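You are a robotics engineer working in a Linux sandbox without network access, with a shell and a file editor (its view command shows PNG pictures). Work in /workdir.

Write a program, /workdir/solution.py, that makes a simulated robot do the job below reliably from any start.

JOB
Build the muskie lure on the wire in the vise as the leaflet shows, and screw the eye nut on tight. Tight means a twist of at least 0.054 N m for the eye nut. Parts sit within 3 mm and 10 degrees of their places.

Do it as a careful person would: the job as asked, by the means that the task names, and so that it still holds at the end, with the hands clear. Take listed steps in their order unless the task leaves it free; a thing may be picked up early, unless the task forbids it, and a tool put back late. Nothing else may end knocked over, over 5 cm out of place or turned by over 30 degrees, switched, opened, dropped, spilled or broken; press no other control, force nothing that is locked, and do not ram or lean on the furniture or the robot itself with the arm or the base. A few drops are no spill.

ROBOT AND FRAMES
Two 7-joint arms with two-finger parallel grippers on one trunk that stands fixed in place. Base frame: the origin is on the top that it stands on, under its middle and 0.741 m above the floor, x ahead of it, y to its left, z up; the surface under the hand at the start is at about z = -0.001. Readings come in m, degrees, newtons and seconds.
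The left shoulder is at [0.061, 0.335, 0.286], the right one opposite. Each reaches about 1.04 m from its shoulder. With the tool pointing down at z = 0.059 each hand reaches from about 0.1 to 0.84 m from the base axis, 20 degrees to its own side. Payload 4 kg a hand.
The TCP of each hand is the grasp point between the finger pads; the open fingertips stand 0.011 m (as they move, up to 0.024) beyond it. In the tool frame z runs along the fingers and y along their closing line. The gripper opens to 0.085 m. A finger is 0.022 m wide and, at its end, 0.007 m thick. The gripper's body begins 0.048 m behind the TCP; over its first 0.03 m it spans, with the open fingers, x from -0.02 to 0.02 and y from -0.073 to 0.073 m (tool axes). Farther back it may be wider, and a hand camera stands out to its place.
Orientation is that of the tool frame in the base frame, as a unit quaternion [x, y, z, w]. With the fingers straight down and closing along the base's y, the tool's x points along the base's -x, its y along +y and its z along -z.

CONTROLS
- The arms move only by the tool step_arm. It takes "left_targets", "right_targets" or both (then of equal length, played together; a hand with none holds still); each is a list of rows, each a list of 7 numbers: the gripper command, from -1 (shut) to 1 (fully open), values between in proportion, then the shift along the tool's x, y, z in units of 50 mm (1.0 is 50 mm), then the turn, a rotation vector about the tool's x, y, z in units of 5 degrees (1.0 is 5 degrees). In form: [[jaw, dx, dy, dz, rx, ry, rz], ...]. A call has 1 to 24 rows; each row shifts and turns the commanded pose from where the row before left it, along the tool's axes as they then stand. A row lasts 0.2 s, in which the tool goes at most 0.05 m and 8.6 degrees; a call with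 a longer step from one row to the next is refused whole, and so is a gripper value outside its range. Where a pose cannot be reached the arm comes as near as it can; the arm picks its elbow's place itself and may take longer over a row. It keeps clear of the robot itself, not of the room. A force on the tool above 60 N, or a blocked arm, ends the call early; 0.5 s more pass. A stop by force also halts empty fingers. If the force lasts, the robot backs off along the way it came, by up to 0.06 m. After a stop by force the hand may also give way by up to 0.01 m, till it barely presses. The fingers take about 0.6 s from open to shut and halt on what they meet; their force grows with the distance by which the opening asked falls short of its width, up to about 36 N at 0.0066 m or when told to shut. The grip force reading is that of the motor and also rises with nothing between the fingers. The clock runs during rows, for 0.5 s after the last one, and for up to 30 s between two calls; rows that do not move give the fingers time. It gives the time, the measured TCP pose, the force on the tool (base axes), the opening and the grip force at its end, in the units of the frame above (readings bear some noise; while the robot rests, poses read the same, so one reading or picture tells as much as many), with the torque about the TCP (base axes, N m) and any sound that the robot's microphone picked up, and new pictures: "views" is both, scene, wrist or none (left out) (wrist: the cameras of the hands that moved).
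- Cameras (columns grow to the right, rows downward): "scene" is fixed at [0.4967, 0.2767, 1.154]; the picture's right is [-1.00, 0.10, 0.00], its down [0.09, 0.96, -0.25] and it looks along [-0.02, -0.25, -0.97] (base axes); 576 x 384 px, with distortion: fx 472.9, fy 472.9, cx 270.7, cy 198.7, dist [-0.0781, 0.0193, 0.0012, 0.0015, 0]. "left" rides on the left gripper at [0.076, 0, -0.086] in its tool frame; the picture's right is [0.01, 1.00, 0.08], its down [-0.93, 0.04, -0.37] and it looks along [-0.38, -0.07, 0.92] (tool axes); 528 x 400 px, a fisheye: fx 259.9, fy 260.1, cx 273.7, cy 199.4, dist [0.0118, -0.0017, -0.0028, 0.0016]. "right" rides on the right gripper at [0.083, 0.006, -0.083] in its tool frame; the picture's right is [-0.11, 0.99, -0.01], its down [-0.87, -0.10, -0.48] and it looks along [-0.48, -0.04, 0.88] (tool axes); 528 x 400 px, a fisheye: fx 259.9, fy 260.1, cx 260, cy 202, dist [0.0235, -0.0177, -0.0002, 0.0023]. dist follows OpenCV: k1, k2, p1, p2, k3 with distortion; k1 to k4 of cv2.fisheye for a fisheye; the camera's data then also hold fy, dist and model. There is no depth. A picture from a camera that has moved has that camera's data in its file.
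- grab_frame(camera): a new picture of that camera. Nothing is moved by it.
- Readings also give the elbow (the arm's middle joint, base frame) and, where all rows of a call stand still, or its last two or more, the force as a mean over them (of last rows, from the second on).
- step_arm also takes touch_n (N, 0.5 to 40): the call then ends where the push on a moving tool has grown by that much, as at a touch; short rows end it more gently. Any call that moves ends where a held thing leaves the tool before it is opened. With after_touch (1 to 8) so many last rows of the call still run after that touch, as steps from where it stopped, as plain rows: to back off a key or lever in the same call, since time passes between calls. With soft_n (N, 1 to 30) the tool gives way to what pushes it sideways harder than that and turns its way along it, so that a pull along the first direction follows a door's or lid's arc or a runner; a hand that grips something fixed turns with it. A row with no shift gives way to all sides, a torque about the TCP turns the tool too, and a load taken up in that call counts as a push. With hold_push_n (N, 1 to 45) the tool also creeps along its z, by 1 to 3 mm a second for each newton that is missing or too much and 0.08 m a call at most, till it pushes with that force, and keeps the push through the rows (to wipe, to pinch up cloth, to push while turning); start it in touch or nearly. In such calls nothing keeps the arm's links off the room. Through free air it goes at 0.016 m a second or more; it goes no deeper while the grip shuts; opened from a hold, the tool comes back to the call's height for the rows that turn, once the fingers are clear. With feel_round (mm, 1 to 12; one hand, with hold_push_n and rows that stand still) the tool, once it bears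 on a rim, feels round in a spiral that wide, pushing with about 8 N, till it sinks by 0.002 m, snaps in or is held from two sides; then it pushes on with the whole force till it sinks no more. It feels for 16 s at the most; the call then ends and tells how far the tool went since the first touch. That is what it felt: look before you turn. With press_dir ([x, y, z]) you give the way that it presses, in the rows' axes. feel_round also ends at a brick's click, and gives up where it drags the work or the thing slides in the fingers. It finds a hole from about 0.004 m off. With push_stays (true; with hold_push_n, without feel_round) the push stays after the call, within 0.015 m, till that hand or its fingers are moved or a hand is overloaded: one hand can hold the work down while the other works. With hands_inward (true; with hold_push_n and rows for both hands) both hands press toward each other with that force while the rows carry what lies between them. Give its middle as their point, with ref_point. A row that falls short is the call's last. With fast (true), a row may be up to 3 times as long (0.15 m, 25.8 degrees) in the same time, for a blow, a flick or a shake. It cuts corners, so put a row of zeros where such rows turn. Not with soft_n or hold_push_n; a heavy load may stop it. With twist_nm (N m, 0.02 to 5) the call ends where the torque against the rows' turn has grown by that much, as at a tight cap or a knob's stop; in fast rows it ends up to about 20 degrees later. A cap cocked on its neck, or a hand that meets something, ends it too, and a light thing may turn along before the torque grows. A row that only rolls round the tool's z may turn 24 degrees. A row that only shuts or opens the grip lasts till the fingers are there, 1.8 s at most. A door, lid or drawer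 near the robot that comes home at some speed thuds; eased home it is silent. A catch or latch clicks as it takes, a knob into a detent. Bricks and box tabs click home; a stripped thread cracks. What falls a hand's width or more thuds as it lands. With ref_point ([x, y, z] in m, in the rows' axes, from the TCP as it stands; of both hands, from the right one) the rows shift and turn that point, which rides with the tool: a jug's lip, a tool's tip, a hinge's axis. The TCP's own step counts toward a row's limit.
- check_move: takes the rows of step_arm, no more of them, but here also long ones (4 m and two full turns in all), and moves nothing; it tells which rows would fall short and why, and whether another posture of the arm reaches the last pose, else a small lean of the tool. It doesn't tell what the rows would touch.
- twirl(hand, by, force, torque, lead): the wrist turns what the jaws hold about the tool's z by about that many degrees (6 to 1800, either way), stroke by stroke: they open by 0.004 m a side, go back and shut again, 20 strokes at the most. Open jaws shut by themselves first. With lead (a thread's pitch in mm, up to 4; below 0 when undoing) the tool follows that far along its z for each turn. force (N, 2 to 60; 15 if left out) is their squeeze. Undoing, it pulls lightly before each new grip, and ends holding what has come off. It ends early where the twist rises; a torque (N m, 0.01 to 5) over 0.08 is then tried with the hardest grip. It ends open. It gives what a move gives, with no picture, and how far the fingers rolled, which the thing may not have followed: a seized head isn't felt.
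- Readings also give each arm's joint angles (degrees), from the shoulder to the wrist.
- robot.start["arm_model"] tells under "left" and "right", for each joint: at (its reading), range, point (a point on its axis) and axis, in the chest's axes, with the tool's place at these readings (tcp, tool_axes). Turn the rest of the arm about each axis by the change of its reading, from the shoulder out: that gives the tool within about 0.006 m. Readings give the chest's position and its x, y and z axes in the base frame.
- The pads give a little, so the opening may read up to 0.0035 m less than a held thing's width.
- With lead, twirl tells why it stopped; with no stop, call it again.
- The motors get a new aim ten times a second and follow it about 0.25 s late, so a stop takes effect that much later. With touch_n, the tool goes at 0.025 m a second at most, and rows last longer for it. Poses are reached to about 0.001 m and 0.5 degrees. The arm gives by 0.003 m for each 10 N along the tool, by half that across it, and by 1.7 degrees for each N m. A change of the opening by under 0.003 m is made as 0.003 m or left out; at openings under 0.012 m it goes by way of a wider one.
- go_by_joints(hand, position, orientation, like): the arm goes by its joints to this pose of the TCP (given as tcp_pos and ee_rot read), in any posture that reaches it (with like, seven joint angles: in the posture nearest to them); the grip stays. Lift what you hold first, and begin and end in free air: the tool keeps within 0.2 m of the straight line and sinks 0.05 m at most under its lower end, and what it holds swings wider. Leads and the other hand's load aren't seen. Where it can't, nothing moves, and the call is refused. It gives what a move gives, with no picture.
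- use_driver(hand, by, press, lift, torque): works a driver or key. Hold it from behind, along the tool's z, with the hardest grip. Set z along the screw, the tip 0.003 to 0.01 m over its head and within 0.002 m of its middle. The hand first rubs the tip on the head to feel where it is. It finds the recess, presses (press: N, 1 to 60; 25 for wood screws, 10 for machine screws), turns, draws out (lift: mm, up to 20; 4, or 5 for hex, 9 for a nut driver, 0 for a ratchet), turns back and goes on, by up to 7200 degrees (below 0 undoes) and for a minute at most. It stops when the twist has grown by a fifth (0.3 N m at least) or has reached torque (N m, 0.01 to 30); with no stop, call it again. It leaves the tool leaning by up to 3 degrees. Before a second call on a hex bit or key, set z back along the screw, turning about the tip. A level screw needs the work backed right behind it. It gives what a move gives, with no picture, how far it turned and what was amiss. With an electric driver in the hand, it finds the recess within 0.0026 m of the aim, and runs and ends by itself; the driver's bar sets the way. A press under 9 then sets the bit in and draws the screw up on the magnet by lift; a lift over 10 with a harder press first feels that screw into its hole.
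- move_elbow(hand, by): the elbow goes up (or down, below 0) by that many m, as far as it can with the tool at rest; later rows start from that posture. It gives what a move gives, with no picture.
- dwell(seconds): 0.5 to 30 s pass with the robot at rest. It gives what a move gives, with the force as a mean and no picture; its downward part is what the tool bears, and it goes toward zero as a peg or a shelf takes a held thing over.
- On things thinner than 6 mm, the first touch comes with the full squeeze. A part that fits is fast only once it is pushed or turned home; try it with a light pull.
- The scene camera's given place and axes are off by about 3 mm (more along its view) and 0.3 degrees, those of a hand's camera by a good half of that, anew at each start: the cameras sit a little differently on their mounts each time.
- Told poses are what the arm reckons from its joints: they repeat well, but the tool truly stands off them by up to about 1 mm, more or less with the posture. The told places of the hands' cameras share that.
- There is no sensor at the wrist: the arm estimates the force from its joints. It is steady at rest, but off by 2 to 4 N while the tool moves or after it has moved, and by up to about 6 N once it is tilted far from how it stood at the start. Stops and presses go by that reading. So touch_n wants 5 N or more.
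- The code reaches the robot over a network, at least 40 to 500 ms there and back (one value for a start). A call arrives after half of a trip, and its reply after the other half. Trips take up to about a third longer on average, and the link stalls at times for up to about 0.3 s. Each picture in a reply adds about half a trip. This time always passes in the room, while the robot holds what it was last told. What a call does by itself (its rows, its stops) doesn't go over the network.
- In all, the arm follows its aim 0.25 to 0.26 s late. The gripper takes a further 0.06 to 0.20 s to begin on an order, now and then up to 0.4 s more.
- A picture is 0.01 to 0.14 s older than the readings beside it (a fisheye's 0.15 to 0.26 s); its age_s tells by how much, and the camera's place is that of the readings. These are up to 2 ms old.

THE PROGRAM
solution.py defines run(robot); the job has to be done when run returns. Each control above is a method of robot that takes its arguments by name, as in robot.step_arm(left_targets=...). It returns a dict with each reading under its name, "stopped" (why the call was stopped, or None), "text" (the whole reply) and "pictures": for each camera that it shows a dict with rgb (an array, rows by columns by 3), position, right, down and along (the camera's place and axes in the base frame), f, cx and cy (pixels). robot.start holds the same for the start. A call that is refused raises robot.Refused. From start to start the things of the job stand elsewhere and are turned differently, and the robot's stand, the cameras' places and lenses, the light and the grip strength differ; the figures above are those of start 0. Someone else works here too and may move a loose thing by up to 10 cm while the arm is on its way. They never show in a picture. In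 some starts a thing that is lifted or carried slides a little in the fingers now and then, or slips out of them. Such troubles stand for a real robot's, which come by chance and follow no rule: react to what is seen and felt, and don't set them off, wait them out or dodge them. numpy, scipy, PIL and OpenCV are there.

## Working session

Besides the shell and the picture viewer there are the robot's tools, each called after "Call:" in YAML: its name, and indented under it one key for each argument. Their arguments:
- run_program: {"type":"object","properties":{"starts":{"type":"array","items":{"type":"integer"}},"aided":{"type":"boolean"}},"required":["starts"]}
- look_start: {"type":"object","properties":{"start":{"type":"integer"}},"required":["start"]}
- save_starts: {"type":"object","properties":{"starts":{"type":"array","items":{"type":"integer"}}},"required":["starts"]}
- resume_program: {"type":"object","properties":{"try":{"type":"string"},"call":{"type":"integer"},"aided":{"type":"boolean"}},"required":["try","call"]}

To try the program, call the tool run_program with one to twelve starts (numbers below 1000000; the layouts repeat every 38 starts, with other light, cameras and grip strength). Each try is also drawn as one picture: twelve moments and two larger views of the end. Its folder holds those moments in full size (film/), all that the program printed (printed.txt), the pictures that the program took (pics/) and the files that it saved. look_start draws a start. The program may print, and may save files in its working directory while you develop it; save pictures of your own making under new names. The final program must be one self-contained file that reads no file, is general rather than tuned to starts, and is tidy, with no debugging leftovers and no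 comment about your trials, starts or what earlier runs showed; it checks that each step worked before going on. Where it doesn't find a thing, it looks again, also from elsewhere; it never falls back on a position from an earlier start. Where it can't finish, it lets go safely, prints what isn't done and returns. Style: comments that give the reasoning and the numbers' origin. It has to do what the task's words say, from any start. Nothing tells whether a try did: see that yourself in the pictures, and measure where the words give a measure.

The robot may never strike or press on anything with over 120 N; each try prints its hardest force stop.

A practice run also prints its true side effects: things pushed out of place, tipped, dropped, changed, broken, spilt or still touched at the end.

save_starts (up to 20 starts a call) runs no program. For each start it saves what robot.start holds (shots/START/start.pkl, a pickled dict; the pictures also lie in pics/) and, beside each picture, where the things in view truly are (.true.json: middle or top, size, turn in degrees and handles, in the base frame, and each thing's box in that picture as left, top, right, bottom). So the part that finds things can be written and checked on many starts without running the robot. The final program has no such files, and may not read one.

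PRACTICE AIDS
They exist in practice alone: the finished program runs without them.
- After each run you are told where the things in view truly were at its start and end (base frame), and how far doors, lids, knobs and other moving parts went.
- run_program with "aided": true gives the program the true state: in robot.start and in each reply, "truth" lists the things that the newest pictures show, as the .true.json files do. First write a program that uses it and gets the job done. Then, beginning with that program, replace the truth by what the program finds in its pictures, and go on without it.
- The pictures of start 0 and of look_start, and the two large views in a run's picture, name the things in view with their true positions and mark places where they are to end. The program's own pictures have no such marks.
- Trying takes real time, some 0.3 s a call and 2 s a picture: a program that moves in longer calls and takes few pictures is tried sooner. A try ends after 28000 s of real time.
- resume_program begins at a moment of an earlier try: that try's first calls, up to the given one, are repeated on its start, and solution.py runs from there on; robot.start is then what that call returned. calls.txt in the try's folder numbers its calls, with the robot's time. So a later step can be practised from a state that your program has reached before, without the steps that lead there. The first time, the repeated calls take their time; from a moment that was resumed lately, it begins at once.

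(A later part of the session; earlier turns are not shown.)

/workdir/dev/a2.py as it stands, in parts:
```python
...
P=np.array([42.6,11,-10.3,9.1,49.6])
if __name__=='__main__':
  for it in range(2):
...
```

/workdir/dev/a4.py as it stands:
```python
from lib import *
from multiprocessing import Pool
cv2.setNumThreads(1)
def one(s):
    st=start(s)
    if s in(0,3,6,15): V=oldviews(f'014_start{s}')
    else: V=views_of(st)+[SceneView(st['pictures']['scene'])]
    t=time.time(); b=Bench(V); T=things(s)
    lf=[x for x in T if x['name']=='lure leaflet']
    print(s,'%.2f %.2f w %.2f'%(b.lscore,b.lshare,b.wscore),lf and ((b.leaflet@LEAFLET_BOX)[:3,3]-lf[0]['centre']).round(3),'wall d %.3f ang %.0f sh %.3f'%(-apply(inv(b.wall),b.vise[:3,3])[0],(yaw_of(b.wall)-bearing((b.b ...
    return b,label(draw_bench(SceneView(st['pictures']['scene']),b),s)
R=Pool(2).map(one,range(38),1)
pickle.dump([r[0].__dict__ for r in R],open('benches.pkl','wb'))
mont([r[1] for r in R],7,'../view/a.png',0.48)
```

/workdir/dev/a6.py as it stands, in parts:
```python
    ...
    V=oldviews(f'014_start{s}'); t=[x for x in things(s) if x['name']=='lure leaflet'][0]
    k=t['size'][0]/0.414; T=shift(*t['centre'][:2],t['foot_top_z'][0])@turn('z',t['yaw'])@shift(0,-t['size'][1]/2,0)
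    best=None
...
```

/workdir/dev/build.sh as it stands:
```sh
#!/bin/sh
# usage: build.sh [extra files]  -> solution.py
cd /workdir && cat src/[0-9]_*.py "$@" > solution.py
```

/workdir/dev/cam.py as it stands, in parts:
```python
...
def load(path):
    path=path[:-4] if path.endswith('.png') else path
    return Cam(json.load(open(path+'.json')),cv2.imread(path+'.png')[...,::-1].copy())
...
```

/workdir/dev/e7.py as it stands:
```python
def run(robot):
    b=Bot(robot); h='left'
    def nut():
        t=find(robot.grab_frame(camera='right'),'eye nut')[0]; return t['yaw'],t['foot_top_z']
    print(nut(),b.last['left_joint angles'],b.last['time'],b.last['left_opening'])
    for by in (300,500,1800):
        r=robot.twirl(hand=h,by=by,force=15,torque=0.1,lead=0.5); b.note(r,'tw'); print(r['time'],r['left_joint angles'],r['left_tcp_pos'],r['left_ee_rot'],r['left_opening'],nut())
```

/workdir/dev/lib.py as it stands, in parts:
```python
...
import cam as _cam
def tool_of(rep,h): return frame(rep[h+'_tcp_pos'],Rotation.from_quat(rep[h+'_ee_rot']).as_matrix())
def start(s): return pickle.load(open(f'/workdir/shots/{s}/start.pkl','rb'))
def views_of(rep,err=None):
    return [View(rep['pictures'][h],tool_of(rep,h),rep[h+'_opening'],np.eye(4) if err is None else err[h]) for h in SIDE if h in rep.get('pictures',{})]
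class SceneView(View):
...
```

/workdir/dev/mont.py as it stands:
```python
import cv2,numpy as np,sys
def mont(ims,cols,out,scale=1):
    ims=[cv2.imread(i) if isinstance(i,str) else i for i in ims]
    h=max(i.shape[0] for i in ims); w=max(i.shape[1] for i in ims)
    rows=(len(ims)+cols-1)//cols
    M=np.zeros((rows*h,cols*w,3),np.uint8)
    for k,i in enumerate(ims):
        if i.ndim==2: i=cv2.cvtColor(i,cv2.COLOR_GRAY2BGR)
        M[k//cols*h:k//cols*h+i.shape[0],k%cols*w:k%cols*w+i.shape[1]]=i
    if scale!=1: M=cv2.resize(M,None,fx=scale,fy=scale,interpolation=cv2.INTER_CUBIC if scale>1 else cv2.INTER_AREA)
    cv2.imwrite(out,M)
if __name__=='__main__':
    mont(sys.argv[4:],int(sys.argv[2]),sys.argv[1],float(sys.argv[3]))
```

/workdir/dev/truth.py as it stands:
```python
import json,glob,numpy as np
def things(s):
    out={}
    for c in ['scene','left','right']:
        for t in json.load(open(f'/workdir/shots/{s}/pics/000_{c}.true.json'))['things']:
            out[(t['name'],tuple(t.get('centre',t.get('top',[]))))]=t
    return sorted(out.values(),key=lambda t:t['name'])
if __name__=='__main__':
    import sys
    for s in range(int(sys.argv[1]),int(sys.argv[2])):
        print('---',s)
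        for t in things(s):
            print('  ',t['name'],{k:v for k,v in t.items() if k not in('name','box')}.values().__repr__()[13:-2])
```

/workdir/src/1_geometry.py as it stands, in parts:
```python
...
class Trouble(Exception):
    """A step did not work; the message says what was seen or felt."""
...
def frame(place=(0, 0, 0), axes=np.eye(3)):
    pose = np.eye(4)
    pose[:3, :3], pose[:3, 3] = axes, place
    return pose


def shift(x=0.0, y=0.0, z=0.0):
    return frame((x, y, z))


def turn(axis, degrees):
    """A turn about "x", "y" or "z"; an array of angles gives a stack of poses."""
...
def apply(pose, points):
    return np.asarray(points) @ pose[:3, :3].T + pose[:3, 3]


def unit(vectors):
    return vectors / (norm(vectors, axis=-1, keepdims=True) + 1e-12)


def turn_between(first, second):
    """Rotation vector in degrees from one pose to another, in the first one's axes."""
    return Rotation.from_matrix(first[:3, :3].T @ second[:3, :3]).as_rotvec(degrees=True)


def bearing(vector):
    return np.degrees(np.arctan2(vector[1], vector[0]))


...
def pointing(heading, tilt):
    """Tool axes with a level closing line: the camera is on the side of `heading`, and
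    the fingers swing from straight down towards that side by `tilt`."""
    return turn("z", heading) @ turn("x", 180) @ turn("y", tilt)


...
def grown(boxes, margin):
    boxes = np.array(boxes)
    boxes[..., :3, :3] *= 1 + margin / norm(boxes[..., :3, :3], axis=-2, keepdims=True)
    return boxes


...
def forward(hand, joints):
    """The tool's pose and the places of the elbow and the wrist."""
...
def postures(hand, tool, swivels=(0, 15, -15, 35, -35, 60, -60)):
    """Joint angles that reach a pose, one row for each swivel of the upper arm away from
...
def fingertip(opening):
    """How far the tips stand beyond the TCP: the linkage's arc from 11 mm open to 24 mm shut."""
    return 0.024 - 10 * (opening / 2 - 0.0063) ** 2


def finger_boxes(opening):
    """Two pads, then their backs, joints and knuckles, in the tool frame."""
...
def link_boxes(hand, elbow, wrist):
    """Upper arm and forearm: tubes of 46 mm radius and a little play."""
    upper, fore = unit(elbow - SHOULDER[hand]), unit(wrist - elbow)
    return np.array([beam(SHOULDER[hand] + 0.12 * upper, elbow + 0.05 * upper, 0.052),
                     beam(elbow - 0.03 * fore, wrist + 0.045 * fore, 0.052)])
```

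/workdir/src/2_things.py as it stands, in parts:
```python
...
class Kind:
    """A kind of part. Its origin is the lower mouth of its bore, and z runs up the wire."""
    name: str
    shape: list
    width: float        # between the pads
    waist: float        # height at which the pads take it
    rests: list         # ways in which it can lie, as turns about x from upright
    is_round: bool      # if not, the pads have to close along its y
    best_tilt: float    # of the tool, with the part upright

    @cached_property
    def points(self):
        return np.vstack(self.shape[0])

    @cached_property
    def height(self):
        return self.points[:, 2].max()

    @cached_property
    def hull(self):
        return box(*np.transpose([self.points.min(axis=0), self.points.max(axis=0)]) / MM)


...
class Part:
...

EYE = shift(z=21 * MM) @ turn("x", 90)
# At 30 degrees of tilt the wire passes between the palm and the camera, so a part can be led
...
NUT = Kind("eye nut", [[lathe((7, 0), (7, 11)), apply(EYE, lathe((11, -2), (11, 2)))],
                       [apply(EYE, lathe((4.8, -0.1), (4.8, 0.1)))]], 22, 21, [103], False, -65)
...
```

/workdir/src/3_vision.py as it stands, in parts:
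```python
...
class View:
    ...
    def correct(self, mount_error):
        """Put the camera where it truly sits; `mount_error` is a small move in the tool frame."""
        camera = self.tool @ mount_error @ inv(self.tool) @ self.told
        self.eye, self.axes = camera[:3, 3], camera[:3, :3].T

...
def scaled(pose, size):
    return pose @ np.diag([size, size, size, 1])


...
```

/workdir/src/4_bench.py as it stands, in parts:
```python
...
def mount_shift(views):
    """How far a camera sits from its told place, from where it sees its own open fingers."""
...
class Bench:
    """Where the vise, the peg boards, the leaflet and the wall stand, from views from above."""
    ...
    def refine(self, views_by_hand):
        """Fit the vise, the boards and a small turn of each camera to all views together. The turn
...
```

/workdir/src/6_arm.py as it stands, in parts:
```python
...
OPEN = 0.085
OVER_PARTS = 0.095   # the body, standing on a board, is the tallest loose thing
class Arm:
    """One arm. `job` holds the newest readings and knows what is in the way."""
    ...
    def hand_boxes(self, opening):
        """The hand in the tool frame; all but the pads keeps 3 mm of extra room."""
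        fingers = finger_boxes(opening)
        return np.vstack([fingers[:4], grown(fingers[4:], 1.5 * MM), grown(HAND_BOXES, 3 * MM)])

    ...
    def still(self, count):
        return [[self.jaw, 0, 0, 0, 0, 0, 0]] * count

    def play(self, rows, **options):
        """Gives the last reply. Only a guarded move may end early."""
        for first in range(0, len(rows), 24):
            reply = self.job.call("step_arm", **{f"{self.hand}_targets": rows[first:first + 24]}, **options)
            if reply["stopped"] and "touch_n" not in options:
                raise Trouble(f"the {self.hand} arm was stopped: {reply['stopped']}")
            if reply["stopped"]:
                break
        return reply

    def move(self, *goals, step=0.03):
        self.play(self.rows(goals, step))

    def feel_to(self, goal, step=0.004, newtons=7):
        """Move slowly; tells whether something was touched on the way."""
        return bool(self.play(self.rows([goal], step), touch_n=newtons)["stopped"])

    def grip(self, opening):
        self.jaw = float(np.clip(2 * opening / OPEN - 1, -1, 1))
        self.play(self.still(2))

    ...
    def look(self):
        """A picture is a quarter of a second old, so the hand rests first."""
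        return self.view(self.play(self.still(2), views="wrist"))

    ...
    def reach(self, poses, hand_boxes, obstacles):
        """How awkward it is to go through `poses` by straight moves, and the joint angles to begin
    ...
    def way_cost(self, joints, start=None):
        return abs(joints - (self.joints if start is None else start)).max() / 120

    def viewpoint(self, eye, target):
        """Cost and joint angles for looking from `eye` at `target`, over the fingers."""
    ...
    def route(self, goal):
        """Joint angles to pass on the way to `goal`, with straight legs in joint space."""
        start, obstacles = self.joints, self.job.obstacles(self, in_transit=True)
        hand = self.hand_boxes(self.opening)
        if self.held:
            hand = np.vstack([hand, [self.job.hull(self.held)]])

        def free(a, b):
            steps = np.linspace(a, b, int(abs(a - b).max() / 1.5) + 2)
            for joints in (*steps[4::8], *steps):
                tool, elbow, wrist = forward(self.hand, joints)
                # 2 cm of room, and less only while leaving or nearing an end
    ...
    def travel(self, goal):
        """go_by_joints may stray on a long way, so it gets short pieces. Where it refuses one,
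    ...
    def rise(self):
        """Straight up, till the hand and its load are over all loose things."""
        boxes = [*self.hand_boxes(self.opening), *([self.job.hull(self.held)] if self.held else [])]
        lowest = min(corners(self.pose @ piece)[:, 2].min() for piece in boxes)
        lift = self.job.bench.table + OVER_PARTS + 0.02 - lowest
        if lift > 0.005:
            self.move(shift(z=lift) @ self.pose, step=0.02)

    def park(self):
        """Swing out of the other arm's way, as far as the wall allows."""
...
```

```bash
cd /workdir/src && cat > 7_job.py <<'E'
# ---------------------------------------------------------------- the job
PLAY = 0.012          # the jaws come down this much wider than a part
PAD_LIFT = 1.5 * MM   # between the pads and the surface: the arm's 1 mm and a little more
STAND_OFF = 0.04      # from here the part shows whole over the fingertips
TWIST = 0.1           # N m; well over the 0.054 asked, and enough for twirl to use its hardest grip


class Job:
    def __init__(self, robot):
        self.robot, self.readings = robot, robot.start
        self.arms = {hand: Arm(self, hand) for hand in SIDE}
        self.bench = None
        self.loose = []   # parts that lie about
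        self.stack = []   # parts on the wire

    def call(self, control, **arguments):
        self.readings = getattr(self.robot, control)(**arguments)
        return self.readings

    def other(self, arm):
        return next(each for each in self.arms.values() if each is not arm)

    def hull(self, part):
        return scaled(part.pose, self.bench.size) @ part.kind.hull

    def obstacles(self, arm, but=None, in_transit=False):
        """All that `arm` must not touch, with the table first."""
        boxes = [*self.bench.boxes(), *TRUNK_BOXES, *COLUMN_BOXES["left"], *COLUMN_BOXES["right"],
                 *(grown(self.hull(part), MM) for part in self.loose + self.stack if part is not but)]
        if in_transit:
            boxes[0] = shift(z=OVER_PARTS) @ boxes[0]
        return np.array(boxes)

    def take_turn(self, arm):
        self.other(arm).park()

    # ---- looking round

    def first_look(self):
        """Both hands look outward, back and far ahead from about their starting height. Together
        with the starting views that shows all within reach, and each camera in three rolls."""
        views = {hand: [arm.view(self.robot.start)] for hand, arm in self.arms.items()}
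        for x, heading, tilt in ((0.40, -90, 0), (0.40, 0, 0), (0.56, 0, 45)):
            rows = {hand: arm.rows([shift(x, 0.15 * SIDE[hand], 0.44) @ pointing(heading * SIDE[hand], tilt)])
                    for hand, arm in self.arms.items()}
            count = max(map(len, rows.values())) + 2
            reply = self.call("step_arm", views="wrist", **{
                f"{hand}_targets": rows[hand] + arm.still(count - len(rows[hand])) for hand, arm in self.arms.items()})
            for hand, arm in self.arms.items():
                views[hand].append(arm.view(reply))
        return views

    def correct_cameras(self, views, errors):
        for hand, arm in self.arms.items():
            arm.mount_error = errors[hand] @ arm.mount_error
            arm.camera = arm.mount_error @ inv(views[hand][0].tool) @ views[hand][0].told
            for view in views[hand]:
                view.correct(arm.mount_error)

    def look_from(self, arm, eye, target):
        """A list with the view, or an empty one if the arm can't get its camera there."""
        _, joints = arm.viewpoint(eye, target)
        if joints is None:
            return []
        self.take_turn(arm)
        arm.travel(joints)
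        return [arm.look()]

    def look_down_on(self, spots):
        """Views from just over the wire's height, by whichever arm is better placed for each."""
        def cost(arm, spot):
            return arm.viewpoint(spot + 0.37 * UP, spot)[0] + 3 * norm(spot - SHOULDER[arm.hand])

        chosen = [min(self.arms.values(), key=lambda arm: cost(arm, spot)) for spot in spots]
        return {arm.hand: [view for spot, best in zip(spots, chosen) if best is arm
                           for view in self.look_from(arm, spot + 0.37 * UP, spot)]
                for arm in sorted(self.arms.values(), key=lambda arm: arm.parked)}

    def survey_spots(self):
        """A ring that covers both boards and a hand's width round them."""
        table = frame(self.bench.vise[:3, 3], self.bench.wall[:3, :3])
        return apply(table, [(0.1, y, 0) for y in (-0.3, -0.1, 0.1, 0.3)] + [(-0.1, y, 0) for y in (0.3, 0.1, -0.1, -0.3)])

    def measure_wire(self, arm):
        """Each arm finds the tip for itself, because each misjudges its own place a little."""
        bench = self.bench
        tip = apply(scaled(bench.vise, bench.size), WIRE_HEIGHT * MM * UP)
        views = [view for side in (-100, 0, 100) for view in self.look_from(
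            arm, tip + apply(turn("z", bearing(SHOULDER[arm.hand] - tip) + side), (0.09, 0, 0.14)), tip - 0.03 * UP)]
        if len(views) > 1:
            pose, _, share = fit_pose(views, WIRE_SHAPE, bench.vise, bench.size, (1.5, 1.5, 1.5, 0, 0, 0, 0), (3, 2, 2))
            arm.tip = tip + (pose - bench.vise)[:3, 3]

    def survey(self):
        views = self.first_look()
        self.correct_cameras(views, {hand: mount_shift(views[hand]) for hand in views})
        self.bench = Bench(sum(views.values(), []))
        self.correct_cameras(views, self.bench.refine(views))
        near = self.look_down_on(self.survey_spots())
        views = {hand: views[hand] + near[hand] for hand in views}
        self.correct_cameras(views, self.bench.refine(views))
        self.loose = self.find_parts(sum(views.values(), []))
        for arm in sorted(self.arms.values(), key=lambda arm: arm.parked):
            self.measure_wire(arm)

    # ---- planning

    def seat(self):
        """Height of the top of what is on the wire."""
        return self.bench.table + self.bench.size * (SEAT_HEIGHT * MM + sum(part.kind.height for part in self.stack))

    def width(self, kind):
        return kind.width * MM * self.bench.size

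    def grasp(self, part, heading, tilt):
        """The tool's pose on a part. The waist goes as deep between the pads as their lowest
        corner leaves room for."""
        size = scaled(part.pose, self.bench.size)
        tool = frame(apply(size, part.kind.waist * MM * UP), part.pose[:3, :3]) @ pointing(heading, tilt)
        down = -tool[2, :3]
        room = (tool[2, 3] - apply(size, part.kind.points)[:, 2].min() - PAD_LIFT
                - abs(down[1]) * (self.width(part.kind) / 2 + PLAY))
        depth = np.clip(room / (abs(down[0]) + abs(down[2])), 1.5 * MM, 9 * MM)
        return tool @ shift(np.clip(4 * down[0], -1, 1) * (depth - 0.011), 0, depth - fingertip(self.width(part.kind)))

    def way_in(self, grasp):
        """Poses from over the loose things to a grasp."""
        near = grasp @ shift(z=-STAND_OFF)
        return [shift(z=max(self.bench.table + OVER_PARTS + 0.05 - near[2, 3], 0.02)) @ near, near, grasp]

    def on_wire(self, arm, held, yaw, height):
        """The tool's pose that has the held part upright on the wire's axis."""
        return shift(*arm.tip[:2], height) @ turn("z", yaw) @ inv(held.pose)

    def plan_threading(self, arm, held):
        """Ways to put a held part on, as (cost, joint angles over the wire, yaw, height to let go)."""
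        obstacles, hand = self.obstacles(arm), arm.hand_boxes(self.width(held.kind) + PLAY)
        # The leaflet's view from above has the propellers along the vise.
        step = 180 if held.kind in (COPPER_PROPELLER, STEEL_PROPELLER) else 15
        falls = [fall for fall in (0.002, 0.02, 0.035, 0.05, 0.09, 0.13) if self.seat() + fall < arm.tip[2]]
        ways = []
        for yaw in bearing(self.bench.vise[:3, 0]) + np.arange(0, 360, step):
            for fall in falls:
                heights = np.linspace(arm.tip[2] + 0.025, self.seat() + fall, 3)
                poses = [self.on_wire(arm, held, yaw, height) for height in heights]
                cost, joints = arm.reach([*poses, poses[-1] @ shift(z=-STAND_OFF)], hand, obstacles)
                if joints is not None:
                    ways.append((cost + (fall / 0.05) ** 2, joints, yaw, heights[-1]))
                    if cost < 3:
                        break
        return ways

    def plan_pick(self, part):
        """The arm and grasp that do best at both ends, as (cost, arm, joint angles, heading, tilt)."""
        kind, plans = part.kind, []
        for arm, tilt in itertools.product(self.arms.values(), range(-105, 106, 15)):
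            obstacles = self.obstacles(arm, but=part)
            hand = np.vstack([arm.hand_boxes(self.width(kind) + PLAY), finger_boxes(self.width(kind))[:2]])
            ways = None
            for heading in range(0, 360, 15 if kind.is_round else 180):
                grasp = self.grasp(part, heading, tilt)
                if arm.tip is None or grasp[2, 2] > -0.3 or abs(grasp[2, 1]) > 0.6:
                    continue
                cost, joints = arm.reach(self.way_in(grasp) + [shift(z=0.12) @ grasp], hand, obstacles)
                if joints is None:
                    continue
                held = Part(kind, inv(grasp) @ part.pose)
                ways = self.plan_threading(arm, held) if ways is None else ways
                cost += abs(tilt - kind.best_tilt) / 25 + 10 * abs(grasp[2, 1]) + arm.way_cost(joints)
                plans += [(cost + way[0] + arm.way_cost(way[1], joints), arm, joints, heading, tilt) for way in ways]
        if not plans:
            raise Trouble(f"no arm can take the {kind.name} to the wire")
        return min(plans, key=lambda plan: plan[0])

    # ---- picking and threading

    def pick(self, part):
        _, arm, joints, heading, tilt = self.plan_pick(part)
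        self.take_turn(arm)
        arm.travel(joints)
        views = [arm.look()]
        self.relocate(views, part)
        arm.grip(self.width(part.kind) + PLAY)
        arm.move(self.way_in(self.grasp(part, heading, tilt))[1])
        views.append(arm.look())
        self.relocate(views, part)
        grasp = self.grasp(part, heading, tilt)
        arm.move(grasp @ shift(z=-0.018), step=0.012)
        if arm.feel_to(grasp):
            if norm((arm.pose - grasp)[:3, 3]) > 0.004:
                raise Trouble(f"the fingers met something before the {part.kind.name}")
            arm.move(shift(z=PAD_LIFT) @ arm.pose)
        arm.grip(0)
        arm.held = Part(part.kind, inv(arm.pose) @ part.pose)
        self.check_width(arm)
        arm.rise()
        self.check_hold(arm)
        self.loose.remove(part)
        return arm

    def check_width(self, arm):
        if abs(arm.opening - self.width(arm.held.kind)) > 0.0035:
            raise Trouble(f"the jaws read {arm.opening / MM:.0f} mm, which is not the {arm.held.kind.name}")

    def bring_over_wire(self, arm):
        ways = self.plan_threading(arm, arm.held)
        if not ways:
            raise Trouble(f"the {arm.held.kind.name} can't be brought to the wire as it is held")
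        _, joints, yaw, height = min(ways, key=lambda way: way[0] + arm.way_cost(way[1]))
        arm.travel(joints)
        return yaw, height

    def find_tip(self, arm, yaw, depth):
        """Lower the held part till the tip is `depth` inside it. If it lands on its rim, try round
        about in steps of the countersink's reach."""
        for aside in MM * np.array([(0, 0), (0, 0), (2.5, 0), (-2.5, 0), (0, 2.5), (0, -2.5), (5, 0), (-5, 0)]):
            self.check_hold(arm)
            offset = shift(*apply(turn("z", bearing(arm.pose[:3, 1]) + 90), (*aside, 0)))
            arm.move(offset @ self.on_wire(arm, arm.held, yaw, arm.tip[2] + 0.007), step=0.01)
            arm.feel_to(offset @ self.on_wire(arm, arm.held, yaw, arm.tip[2] - depth - 0.004), step=0.002)
            self.check_width(arm)
            if (arm.pose @ arm.held.pose)[2, 3] < arm.tip[2] - depth:
                return
            arm.move(shift(z=0.015) @ arm.pose)
        raise Trouble(f"the {arm.held.kind.name} does not go onto the wire")

    def let_go(self, arm, yaw, height):
        part = Part(arm.held.kind, shift(*arm.tip[:2], height) @ turn("z", yaw))
        arm.grip(self.width(part.kind) + PLAY)
        arm.held = None
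        arm.move(arm.pose @ shift(z=-STAND_OFF), step=0.015)
        self.check_seated(arm, part)
        self.stack.append(part)
        arm.move(shift(z=max(arm.tip[2] + 0.05 - arm.pose[2, 3], 0)) @ arm.pose)
        arm.grip(OPEN)

    def thread(self, arm):
        yaw, height = self.bring_over_wire(arm)
        if arm.held.kind is NUT:
            self.find_tip(arm, yaw, 0.002)
            self.let_go(arm, yaw, (arm.pose @ arm.held.pose)[2, 3])
        else:
            self.find_tip(arm, yaw, 0.006)
            arm.feel_to(shift(z=height - (arm.pose @ arm.held.pose)[2, 3]) @ arm.pose, step=0.008, newtons=15)
            self.let_go(arm, yaw, self.seat())

    # ---- the nut

    def tighten(self):
        """Take the eye by its flats from above and turn it half a turn at a time. twirl feels the
        seat well, but opens too little to go back round the eye, so that is done here."""
        nut, plans = self.stack[-1], []
        wide = self.width(NUT) + PLAY
        for arm, heading in itertools.product(self.arms.values(), (0, 180)):
            if arm.tip is not None:
                eye = frame((*arm.tip[:2], nut.pose[2, 3] + NUT.waist * MM * self.bench.size), nut.pose[:3, :3])
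                grasp = eye @ pointing(heading, 0) @ shift(z=-0.018)
                cost, joints = arm.reach([shift(z=0.03) @ grasp, grasp], arm.hand_boxes(wide), self.obstacles(arm, but=nut))
                if joints is not None:
                    plans.append((cost + joints[6] * JOINT_SIGNS[arm.hand][6] / 60 + arm.parked, arm, joints, grasp))
        if not plans:
            raise Trouble("no arm reaches the eye nut from above")
        _, arm, joints, grasp = min(plans, key=lambda plan: plan[0])
        self.take_turn(arm)
        arm.grip(wide)
        arm.travel(joints)
        turned = 0
        for _ in range(30):
            arm.move(grasp, step=0.01)
            room = JOINT_HIGH[6] - 12 - arm.joints[6] * JOINT_SIGNS[arm.hand][6]
            reply = self.call("twirl", hand=arm.hand, by=float(min(room, 300)), force=15, torque=TWIST, lead=0.5)
            turned += reply["fingers rolled"]
            if reply["stopped"]:
                break
            grasp = shift(*arm.tip[:2], arm.pose[2, 3]) @ pointing(bearing(arm.pose[:3, 0]) + 180, 0)
            arm.grip(wide)
            arm.play([[arm.jaw, 0, 0, 0, 0, 0, -4.5]] * 8)
        print("turned", turned)
        arm.grip(wide)
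        arm.move(shift(z=0.03) @ arm.pose)

    def build(self):
        self.survey()
        for kind in LURE + [NUT]:
            self.thread(self.pick(next(part for part in self.loose if part.kind is kind)))
        self.tighten()
        for arm in self.arms.values():
            arm.park()


E
python - <<'E'
s=open('6_arm.py').read()
s=s.replace('''        start, obstacles = self.joints, self.job.obstacles(self, in_transit=True)
''','''        start = self.joints
        obstacles = np.vstack([self.job.obstacles(self, in_transit=True), self.job.other(self).boxes()])
''')
open('6_arm.py','w').write(s)
E
cat > ../dev/aid.py <<'E'
# ======================= development aids
import pickle, time, traceback
NAMES={'green bead':GREEN_BEAD,'brass bead':BRASS_BEAD,'small copper propeller':COPPER_PROPELLER,'large steel propeller':STEEL_PROPELLER,'spotted lure body':BODY,'lure head':HEAD,'eye nut':NUT}
def true_part(t,size):
    k=NAMES[t['name']]; tilt=t['tilt']
    if tilt>170 and k not in(BODY,HEAD): tilt=0
    return Part(k,shift(*t['centre'])@turn('z',t['yaw'])@turn('x',tilt)@shift(z=-k.height*size/2))
E
cat > ../dev/fake.py <<'E'
from lib import *
exec(open('/workdir/dev/aid.py').read())
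BENCH=pickle.load(open('/workdir/dev/benches.pkl','rb'))
class Fake:
    class Refused(Exception): pass
    def __init__(s,n):
        s.start=start(n); s.q={h:np.array(s.start[h+'_joint angles']) for h in SIDE}; s.w={h:0.085 for h in SIDE}; s.t=0; s.job=None; s.warn=[]
    def rep(s,**k):
        r=dict(stopped=None,time=s.t,**k)
        for h in SIDE:
            T=forward(h,s.q[h])[0]; r.update({h+'_tcp_pos':T[:3,3],h+'_ee_rot':Rotation.from_matrix(T[:3,:3]).as_quat(),h+'_joint angles':s.q[h].copy(),h+'_opening':s.w[h]})
        return r
    def to(s,h,T):
        Q=postures(h,T,np.arange(-120,121,2.)); d=np.nan_to_num(norm(Q-s.q[h],axis=1),nan=1e9); k=d.argmin()
        if d[k]>60 or ((Q[k]<JOINT_LOW)|(Q[k]>JOINT_HIGH)).any(): s.warn.append(('short',h,traceback.extract_stack()[-7].name,s.q[h].round()))
        if d[k]<1e8: s.q[h]=Q[k]
    def step_arm(s,**k):
        for h in SIDE:
            T=forward(h,s.q[h])[0]
            for r in k.get(h+'_targets',[]):
                T=T@frame(np.array(r[1:4])*.05,Rotation.from_rotvec(np.array(r[4:])*5,degrees=True).as_matrix()); s.to(h,T); s.w[h]=max((r[0]+1)/2*.085,0.012); s.t+=.2
        s.t+=.8; return s.rep()
    def go_by_joints(s,hand,like,**k):
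        s.t+=abs(s.q[hand]-like).max()/18+.8; s.q[hand]=np.array(like); return s.rep()
    def twirl(s,hand,by,**k):
        for i in range(20): s.to(hand,forward(hand,s.q[hand])[0]@turn('z',by/20))
        s.t+=by/25; s.n=getattr(s,'n',0)+by; r=s.rep(); r['fingers rolled']=by; r['stopped']='rose to the torque' if s.n>1950 else None; return r
Arm.view=lambda s,r:None
class FJob(Job):
    def relocate(s,*a): pass
    def check_hold(s,*a): pass
    def check_width(s,*a): pass
    def check_seated(s,*a): pass
    def plan_pick(s,part):
        p=Job.plan_pick(s,part); s.out.append('%s:%s%d(%.1f)'%(part.kind.name[:3],p[1].hand[0].upper(),p[4],p[0])); return p
    def bring_over_wire(s,arm):
        y,h=Job.bring_over_wire(s,arm); s.out[-1]+='f%.0f'%((h-s.seat())*1e3) if h-s.seat()>.01 else ''; return y,h
    def measure_wire(s,arm):
        global fit_pose
        fit_pose=lambda v,S,T,*a:(T,1,1); Job.measure_wire(s,arm)
    def survey(s):
        for h,a in s.arms.items():
            v=views_of(s.robot.start)[h=='right']; a.camera=inv(v.tool)@v.told
        s.first_look(); s.bench=Bench.__new__(Bench); s.bench.__dict__=dict(BENCH[s.n%38]); T=s.truth
        z=min(t['foot_top_z'][0] for t in T if t['tilt']<5); s.bench.vise[2,3]=z
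        for b in s.bench.boards: b[2,3]=z
        n=s.look_down_on(s.survey_spots()); s.out.append('views %d+%d'%(len(n['left']),len(n['right'])))
        s.loose=[true_part(t,s.bench.size) for t in T if t['name'] in NAMES]
        for arm in sorted(s.arms.values(), key=lambda arm: arm.parked): s.measure_wire(arm)
        s.out.append(''.join(h[0] for h,a in s.arms.items() if a.tip is not None)+' t%.0f'%s.robot.t)
def one(n):
    r=Fake(n); j=FJob(r); j.n=n; j.out=[]; j.truth=things(n); t=time.time()
    try:
        j.survey()
        for k in LURE+[NUT]:
            p=[p for p in j.loose if p.kind is k]
            try:
                if not p: raise Trouble('unseen')
                j.thread(j.pick(p[0]))
            except Trouble as e:
                j.out.append('!!%s!!'%e); j.stack.append(Part(k,shift(*j.bench.vise[:2,3],j.seat())))
                for a in j.arms.values(): a.held=None
        j.tighten()
    except Trouble as e: j.out.append('!!%s!!'%e)
    return '%d %s T%.0f cpu%.0f %s'%(n,' '.join(j.out),r.t,time.time()-t,r.warn[:1] or '')
if __name__=='__main__':
    from multiprocessing import Pool
    cv2.setNumThreads(1)
    for x in Pool(2).imap(one,[int(a) for a in sys.argv[1:]] or range(38)): print(x,flush=True)
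E
cd ../dev; export OMP_NUM_THREADS=1 OPENBLAS_NUM_THREADS=1; python - <<'E'
from lib import *
st=start(3)
for h in SIDE:
    q=np.array(st[h+'_joint angles']); T=forward(h,q)[0]; print((T-tool_of(st,h))[:3,3],turn_between(T,tool_of(st,h)),np.nanmax([abs(forward(h,x)[0]-T).max() for x in postures(h,T)]))
E
timeout 500 python fake.py 0 1 6 9 | grep -v turned
```

```text
[0.0002 0.     0.    ] [-0.0064 -0.0024 -0.0607] 9.749145934989656e-16
[ 0.0004 -0.0003  0.0002] [ 0.0184 -0.0175  0.0353] 1.2414114874959026e-15multiprocessing.pool.RemoteTraceback: 
"""
Traceback (most recent call last):
  File "/workdir/dev/fake.py", line 54, in one
    j.survey()
    ~~~~~~~~^^
  File "/workdir/dev/fake.py", line 49, in survey
    for arm in sorted(s.arms.values(), key=lambda arm: arm.parked): s.measure_wire(arm)
                                                                    ~~~~~~~~~~~~~~^^^^^
  File "/workdir/dev/fake.py", line 40, in measure_wire
    fit_pose=lambda v,S,T,*a:(T,1,1); Job.measure_wire(s,arm)
                                      ~~~~~~~~~~~~~~~~^^^^^^^
  File "/workdir/src/7_job.py", line 91, in measure_wire
    pose, _, share = fit_pose(views, WIRE_SHAPE, bench.vise, bench.size, (1.5, 1.5, 1.5, 0, 0, 0, 0), (3, 2, 2))
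                     ~~~~~~~~^^^^^^^^^^^^^^^^^^^^^^^^^^^^^^^^^^^^^^^^^^^^^^^^^^^^^^^^^^^^^^^^^^^^^^^^^^^^^^^^^^^
  File "/workdir/src/3_vision.py", line 153, in fit_pose
    by, share = fit_outlines(sights_at, spread, reaches)
                ~~~~~~~~~~~~^^^^^^^^^^^^^^^^^^^^^^^^^^^^
  File "/workdir/src/3_vision.py", line 121, in fit_outlines
    points, pixels, normals = view.outline(shape, pose)
                              ^^^^^^^^^^^^
AttributeError: 'NoneType' object has no attribute 'outline'
"""

The above exception was the direct cause of the following exception:

Traceback (most recent call last):
  File "/workdir/dev/fake.py", line 69, in <module>
    for x in Pool(2).imap(one,[int(a) for a in sys.argv[1:]] or range(38)): print(x,flush=True)
             ~~~~~~~~~~~~^^^^^^^^^^^^^^^^^^^^^^^^^^^^^^^^^^^^^^^^^^^^^^^^^
AttributeError: 'NoneType' object has no attribute 'outline'
```

```bash
cd /workdir/dev; sed -i '1s/.*/exec(open("\/workdir\/dev\/lib.py").read())/' fake.py; sed -i '1i import os; os.environ["OMP_NUM_THREADS"]=os.environ["OPENBLAS_NUM_THREADS"]="1"' lib.py; timeout 570 python fake.py | grep -v turned
```

```text
0 views 2+6 lr t112 gre:R60(6.9) cop:R45(4.6)f35 bra:L45(3.2)f20 spo:R0(2.4)f35 bra:R30(2.7)f20 red:L60(7.0) !!the left arm finds no free way!! ste:L30(3.8) !!no arm can take the eye nut to the wire!! T555 cpu13 
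1 views 4+4 lr t127 gre:L60(6.9) cop:R45(6.3)f35 bra:R45(4.3)f20 spo:L-15(3.6)f35 bra:R30(3.0)f20 red:R30(2.7) ste:R0(4.1) !!no arm can take the eye nut to the wire!! T561 cpu16 
2 views 5+3 lr t138 gre:L45(6.5)f50 cop:R45(7.3)f35 bra:L45(5.9)f20 spo:L-15(3.9)f35 bra:R30(3.3)f20 red:R15(3.0) ste:L0(4.8) !!no arm can take the eye nut to the wire!! T627 cpu26 
3 views 4+4 lr t120 gre:L45(2.9)f35 cop:L45(6.4)f20 bra:L45(3.6) spo:L0(2.1)f35 bra:R30(3.1) red:R15(1.5) ste:L15(2.5) !!no arm can take the eye nut to the wire!! T517 cpu14 
4 views 0+8 lr t153 gre:R60(4.1) !!no arm can take the copper propeller to the wire!! bra:L15(6.7)f90 spo:L0(2.1)f35 bra:L0(3.7)f20 !!no arm can take the red head to the wire!! ste:L0(3.4) !!no arm can take the eye nut to the wire!! T479 cpu14 
5 views 5+3 !!the right arm finds no free way!! T74 cpu17 
6 views 3+4 !!the left arm finds no free way!! T103 cpu18 
7 views 2+6 lr t133 gre:R45(7.6)f50 cop:R30(10.1)f35 bra:L45(5.3)f20 spo:L45(3.0) bra:L30(2.7)f20 red:R15(3.1) ste:L15(6.8) !!no arm can take the eye nut to the wire!! T596 cpu22 
8 views 4+4 lr t133 gre:L45(5.4) !!the left arm finds no free way!! cop:L-15(12.6)f130 bra:L45(3.2)f20 spo:L0(2.3)f35 bra:R30(2.7)f20 red:R15(1.6) ste:L0(4.4) !!no arm can take the eye nut to the wire!! T513 cpu30 
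9 views 5+3 lr t128 gre:R45(5.4)f50 cop:L45(4.9)f35 bra:R45(4.4)f20 spo:R0(2.8)f35 bra:L30(3.3)f20 red:L-30(4.3) ste:L30(5.2) !!no arm can take the eye nut to the wire!! T601 cpu16 
10 views 2+6 !!the left arm finds no free way!! T110 cpu11 [('short', 'right', 'worker', array([ -42.,   -4.,  -19.,   82.,   -2.,  102., -165.]))]
11 views 3+3 lr t103 gre:L45(3.3)f50 cop:L60(6.4) bra:R45(4.6)f20 spo:R30(2.9)f35 !!unseen!! red:L45(3.9) ste:L15(2.5) !!no arm can take the eye nut to the wire!! T457 cpu10 
12 views 3+4 lr t125 gre:L60(3.9) cop:R0(10.8)f130 bra:R45(3.0)f20 spo:L0(3.1)f35 !!unseen!! red:R15(2.8) ste:L0(4.5) !!no arm can take the eye nut to the wire!! T553 cpu14 
13 views 5+3 !!the left arm finds no free way!! T118 cpu16 
14 views 5+3 lr t117 gre:L45(4.0)f35 cop:L45(7.2)f20 bra:L45(4.4)f20 spo:L15(2.3)f35 bra:L15(2.9)f20 red:L-15(3.4) ste:L30(1.9) !!no arm can take the eye nut to the wire!! T492 cpu13 
15 views 7+0 lr t84 gre:R45(5.9)f35 !!no arm can take the copper propeller to the wire!! !!unseen!! spo:L0(2.6)f35 !!unseen!! red:L45(3.0) ste:L30(1.7) !!no arm can take the eye nut to the wire!! T357 cpu7 
16 views 3+5 lr t116 !!unseen!! cop:L30(8.7)f90 bra:R60(4.2) spo:L0(2.0)f35 !!unseen!! red:L-30(3.1) ste:L15(2.5) !!no arm can take the eye nut to the wire!! T462 cpu8 
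17 views 7+1 lr t169 gre:L0(16.3)f130 cop:R15(11.5) !!the right arm finds no free way!! bra:R45(5.7) !!the right arm finds no free way!! spo:L-15(4.0)f35 bra:L-15(4.1)f20 red:R15(3.2) !!the right arm finds no free way!! !!no arm can take the steel propeller to the wire!! !!no arm can take the eye nut to the wire!! T436 cpu27 
18 views 5+3 lr t123 gre:L60(4.8) cop:R15(12.1) !!the right arm finds no free way!! bra:L60(8.6) spo:R0(2.8)f35 !!unseen!! red:R15(1.3) ste:L30(3.0) !!no arm can take the eye nut to the wire!! T494 cpu41 
19 views 5+2 lr t143 gre:L45(4.5)f50 cop:R-30(11.5)f50 bra:R45(5.8)f20 spo:R15(2.9)f35 bra:L30(2.7)f20 red:L15(2.2) ste:R0(5.3) !!no arm can take the eye nut to the wire!! T581 cpu17 [('short', 'right', 'worker', array([  39.,   10.,   64.,   81.,   -9.,   94., -171.]))]
20 views 6+1 lr t114 !!no arm can take the green bead to the wire!! cop:R45(7.7)f50 bra:R60(3.2) spo:L-15(3.0)f35 bra:R15(3.5)f20 red:L15(2.8) ste:R15(3.9) !!no arm can take the eye nut to the wire!! T529 cpu11 [('short', 'left', 'worker', array([ -40.,   -3.,  -22.,   87.,   -1.,   96., -169.]))]
21 views 3+5 lr t126 gre:R45(5.6)f50 cop:R0(10.6)f130 bra:L45(4.1)f20 spo:L45(3.4) bra:R60(5.8) red:R15(2.3) ste:L15(4.5) !!no arm can take the eye nut to the wire!! T597 cpu16 
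22 views 4+4 lr t118 gre:L45(8.4)f50 cop:R0(11.5)f130 bra:L45(3.4)f20 spo:L0(2.3)f35 bra:R45(4.2) red:R60(2.9) ste:L15(3.0) !!no arm can take the eye nut to the wire!! T567 cpu13 
23 views 4+3 lr t116 gre:R45(4.8)f35 cop:L45(5.2)f20 bra:L45(3.5)f20 spo:L0(2.0)f35 bra:R30(2.6) red:R30(1.4) ste:R30(2.9) !!no arm can take the eye nut to the wire!! T530 cpu12 [('short', 'left', 'worker', array([141., -26.,  87.,  79.,  27., 102.,  64.]))]
24 views 2+5 lr t132 gre:L45(4.5)f50 cop:L0(11.1)f130 bra:L45(3.9)f20 spo:L15(2.9)f35 bra:R30(3.7)f20 red:L15(2.4) ste:L30(3.3) !!no arm can take the eye nut to the wire!! T544 cpu14 [('short', 'right', 'worker', array([ -87.,  -19.,  -60.,   84.,  -17.,  105., -171.]))]
25 views 6+1 lr t129 gre:R-45(7.0) cop:R0(11.7)f130 bra:R-45(5.7) spo:R-15(3.3)f35 bra:L30(3.2)f20 red:L-105(12.6)f35 ste:L0(3.2) !!no arm can take the eye nut to the wire!! T539 cpu13 
26 views 4+4 !!the right arm finds no free way!! T100 cpu16 
27 views 3+5 lr t120 gre:L45(2.7)f35 cop:L45(9.2)f20 bra:L45(4.1)f20 spo:L-15(2.8)f35 bra:L15(3.2)f20 red:L15(1.8) ste:L30(2.0) !!no arm can take the eye nut to the wire!! T489 cpu13 
28 views 5+3 !!the left arm finds no free way!! T104 cpu16 
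29 views 6+2 lr t141 gre:L60(5.0) cop:R15(10.8)f130 bra:R60(3.8) spo:R0(3.4)f35 bra:L45(7.8) red:R15(3.0) ste:R15(3.4) !!no arm can take the eye nut to the wire!! T603 cpu15 
30 views 6+1 lr t105 gre:L60(3.9) cop:L15(16.0)f130 bra:L45(4.9)f20 spo:R15(2.5)f35 bra:L15(3.6)f20 red:L30(2.9) !!no arm can take the steel propeller to the wire!! !!no arm can take the eye nut to the wire!! T468 cpu10 
31 views 4+4 lr t122 gre:L45(3.6)f35 cop:R45(7.5)f20 bra:R60(5.7) spo:R0(2.9)f35 bra:L15(2.6)f20 red:L15(1.2) ste:L30(3.0) !!no arm can take the eye nut to the wire!! T552 cpu15 
32 views 6+2 lr t123 gre:R60(9.0) !!no arm can take the copper propeller to the wire!! bra:R45(5.1)f20 spo:L0(3.1)f35 bra:L45(2.6) red:L15(2.0) ste:L-15(4.3) !!no arm can take the eye nut to the wire!! T516 cpu13 
33 views 2+5 lr t120 !!no arm can take the green bead to the wire!! cop:L60(6.3) bra:L60(4.5) spo:R45(3.7) bra:R30(2.3)f20 red:R15(1.7) ste:R0(3.2) !!no arm can take the eye nut to the wire!! T475 cpu8 
34 views 3+5 lr t123 gre:R45(5.6)f50 !!no arm can take the copper propeller to the wire!! bra:R60(4.6) spo:L15(3.2)f35 bra:L30(2.0)f20 red:L15(3.5) ste:R30(3.2) !!no arm can take the eye nut to the wire!! T512 cpu14 [('short', 'right', 'worker', array([144., -29.,  82.,  80.,  30., 103.,  56.]))]
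35 views 4+3 lr t115 gre:L45(4.2)f35 cop:R45(6.1)f20 !!no arm can take the brass bead to the wire!! spo:R15(2.8)f35 !!no arm can take the brass bead to the wire!! red:R45(2.3) ste:L30(3.9) !!no arm can take the eye nut to the wire!! T462 cpu7 
36 views 5+3 lr t151 gre:L45(7.2)f35 cop:L45(6.3)f20 bra:R45(5.8)f20 spo:R0(3.0)f35 bra:R30(2.4) !!the right arm finds no free way!! red:L105(13.5)f20 ste:R15(4.3) !!no arm can take the eye nut to the wire!! T614 cpu26 [('short', 'left', 'worker', array([   3.,    7.,   26.,   84.,   -3.,   89., -165.]))]
37 views 4+3 lr t104 gre:R60(3.9) cop:L30(10.1)f35 bra:R45(5.0)f20 spo:R30(2.9)f35 bra:R30(1.9)f20 red:L0(5.3) ste:L30(3.3) !!no arm can take the eye nut to the wire!! T515 cpu11 /workdir/src/6_arm.py:122: RuntimeWarning: invalid value encountered in arccos
  off = np.degrees(np.arccos(unit(target - eye) @ apply(tool, wanted)))
```

```bash
cd /workdir/src && python - <<'E'
s=open('2_things.py').read()
s=s.replace('EYE = shift(z=21 * MM) @ turn("x", 90)','EYE = shift(z=21 * MM) @ turn("y", 90)').replace('as turns about x from upright','as turns about y from upright')
open('2_things.py','w').write(s)
s=open('../dev/aid.py').read()
s=s.replace("@shift(z=-k.height*size/2))","@turn('z',-90*(k is NUT))@shift(z=-k.height*size/2))")
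open('../dev/aid.py','w').write(s)
s=open('6_arm.py').read()
s=s.replace("np.arccos(unit(target - eye) @ apply(tool, wanted))","np.arccos(min(unit(target - eye) @ apply(tool, wanted), 1))")
open('6_arm.py','w').write(s)
E
cd ../dev; cat > f2.py <<'E'
exec(open('/workdir/dev/fake.py').read().split("if __name__")[0])
ON=['table']+['vise%d'%i for i in range(5)]+['wire','b0','b1']+['peg']*8+['leaf','stand','wall']+['trunk']*4+['col']*4
def worst(A,O):
    g,i,j=min((gap(A[i:i+1],O[j:j+1]),i,j) for i in range(len(A)) for j in range(len(O)))
    return '%.1f h%d %s'%(g*1e3,i,ON[j] if j<len(ON) else j-len(O))
r0=Arm.route
def route(s,goal):
    try: return r0(s,goal)
    except Trouble:
        O=np.vstack([s.job.obstacles(s,in_transit=True),s.job.other(s).boxes()])
        for q in(s.joints,goal):
            T,e,w=forward(s.hand,q); print('  ',s.job.n,s.hand,traceback.extract_stack()[-3].name,q.round(),T[:3,3].round(2),worst(T@s.hand_boxes(s.opening),O),'|',worst(link_boxes(s.hand,e,w),O))
        raise
Arm.route=route
if __name__=='__main__':
    from multiprocessing import Pool
    for x in Pool(2).imap(one,[int(a) for a in sys.argv[1:]]): print(x[-150:],flush=True)
E
timeout 570 python f2.py 0 5 6 8 10 13 17 18 26 36| grep -v turned
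```

```text
20 spo:R0(2.4)f35 bra:R30(2.7)f20 red:L60(7.0) !!the left arm finds no free way!! ste:L30(3.8) !!no arm can take the eye nut to the wire!! T555 cpu14 
5 views 5+3 !!the right arm finds no free way!! T74 cpu17 
6 views 3+4 !!the left arm finds no free way!! T103 cpu17 
!the left arm finds no free way!! cop:L-15(12.6)f130 bra:L45(3.2)f20 spo:L0(2.3)f35 bra:R30(2.7)f20 red:R15(1.6) ste:L0(4.4) eye:R-75(6.7) T555 cpu29 
10 views 2+6 !!the left arm finds no free way!! T110 cpu11 [('short', 'right', 'worker', array([ -42.,   -4.,  -19.,   82.,   -2.,  102., -165.]))]
13 views 5+3 !!the left arm finds no free way!! T118 cpu16 
5(3.2) !!the right arm finds no free way!! !!no arm can take the steel propeller to the wire!! !!no arm can take the eye nut to the wire!! T436 cpu27 
L60(4.8) cop:R15(12.1) !!the right arm finds no free way!! bra:L60(8.6) spo:R0(2.8)f35 !!unseen!! red:R15(1.3) ste:L30(3.0) eye:L-75(13.0) T516 cpu42 
26 views 4+4 !!the right arm finds no free way!! T100 cpu16 
 way!! red:L105(13.5)f20 ste:R15(4.3) eye:L-45(5.5) T675 cpu27 [('short', 'left', 'worker', array([   3.,    7.,   26.,   84.,   -3.,   89., -165.]))]
```

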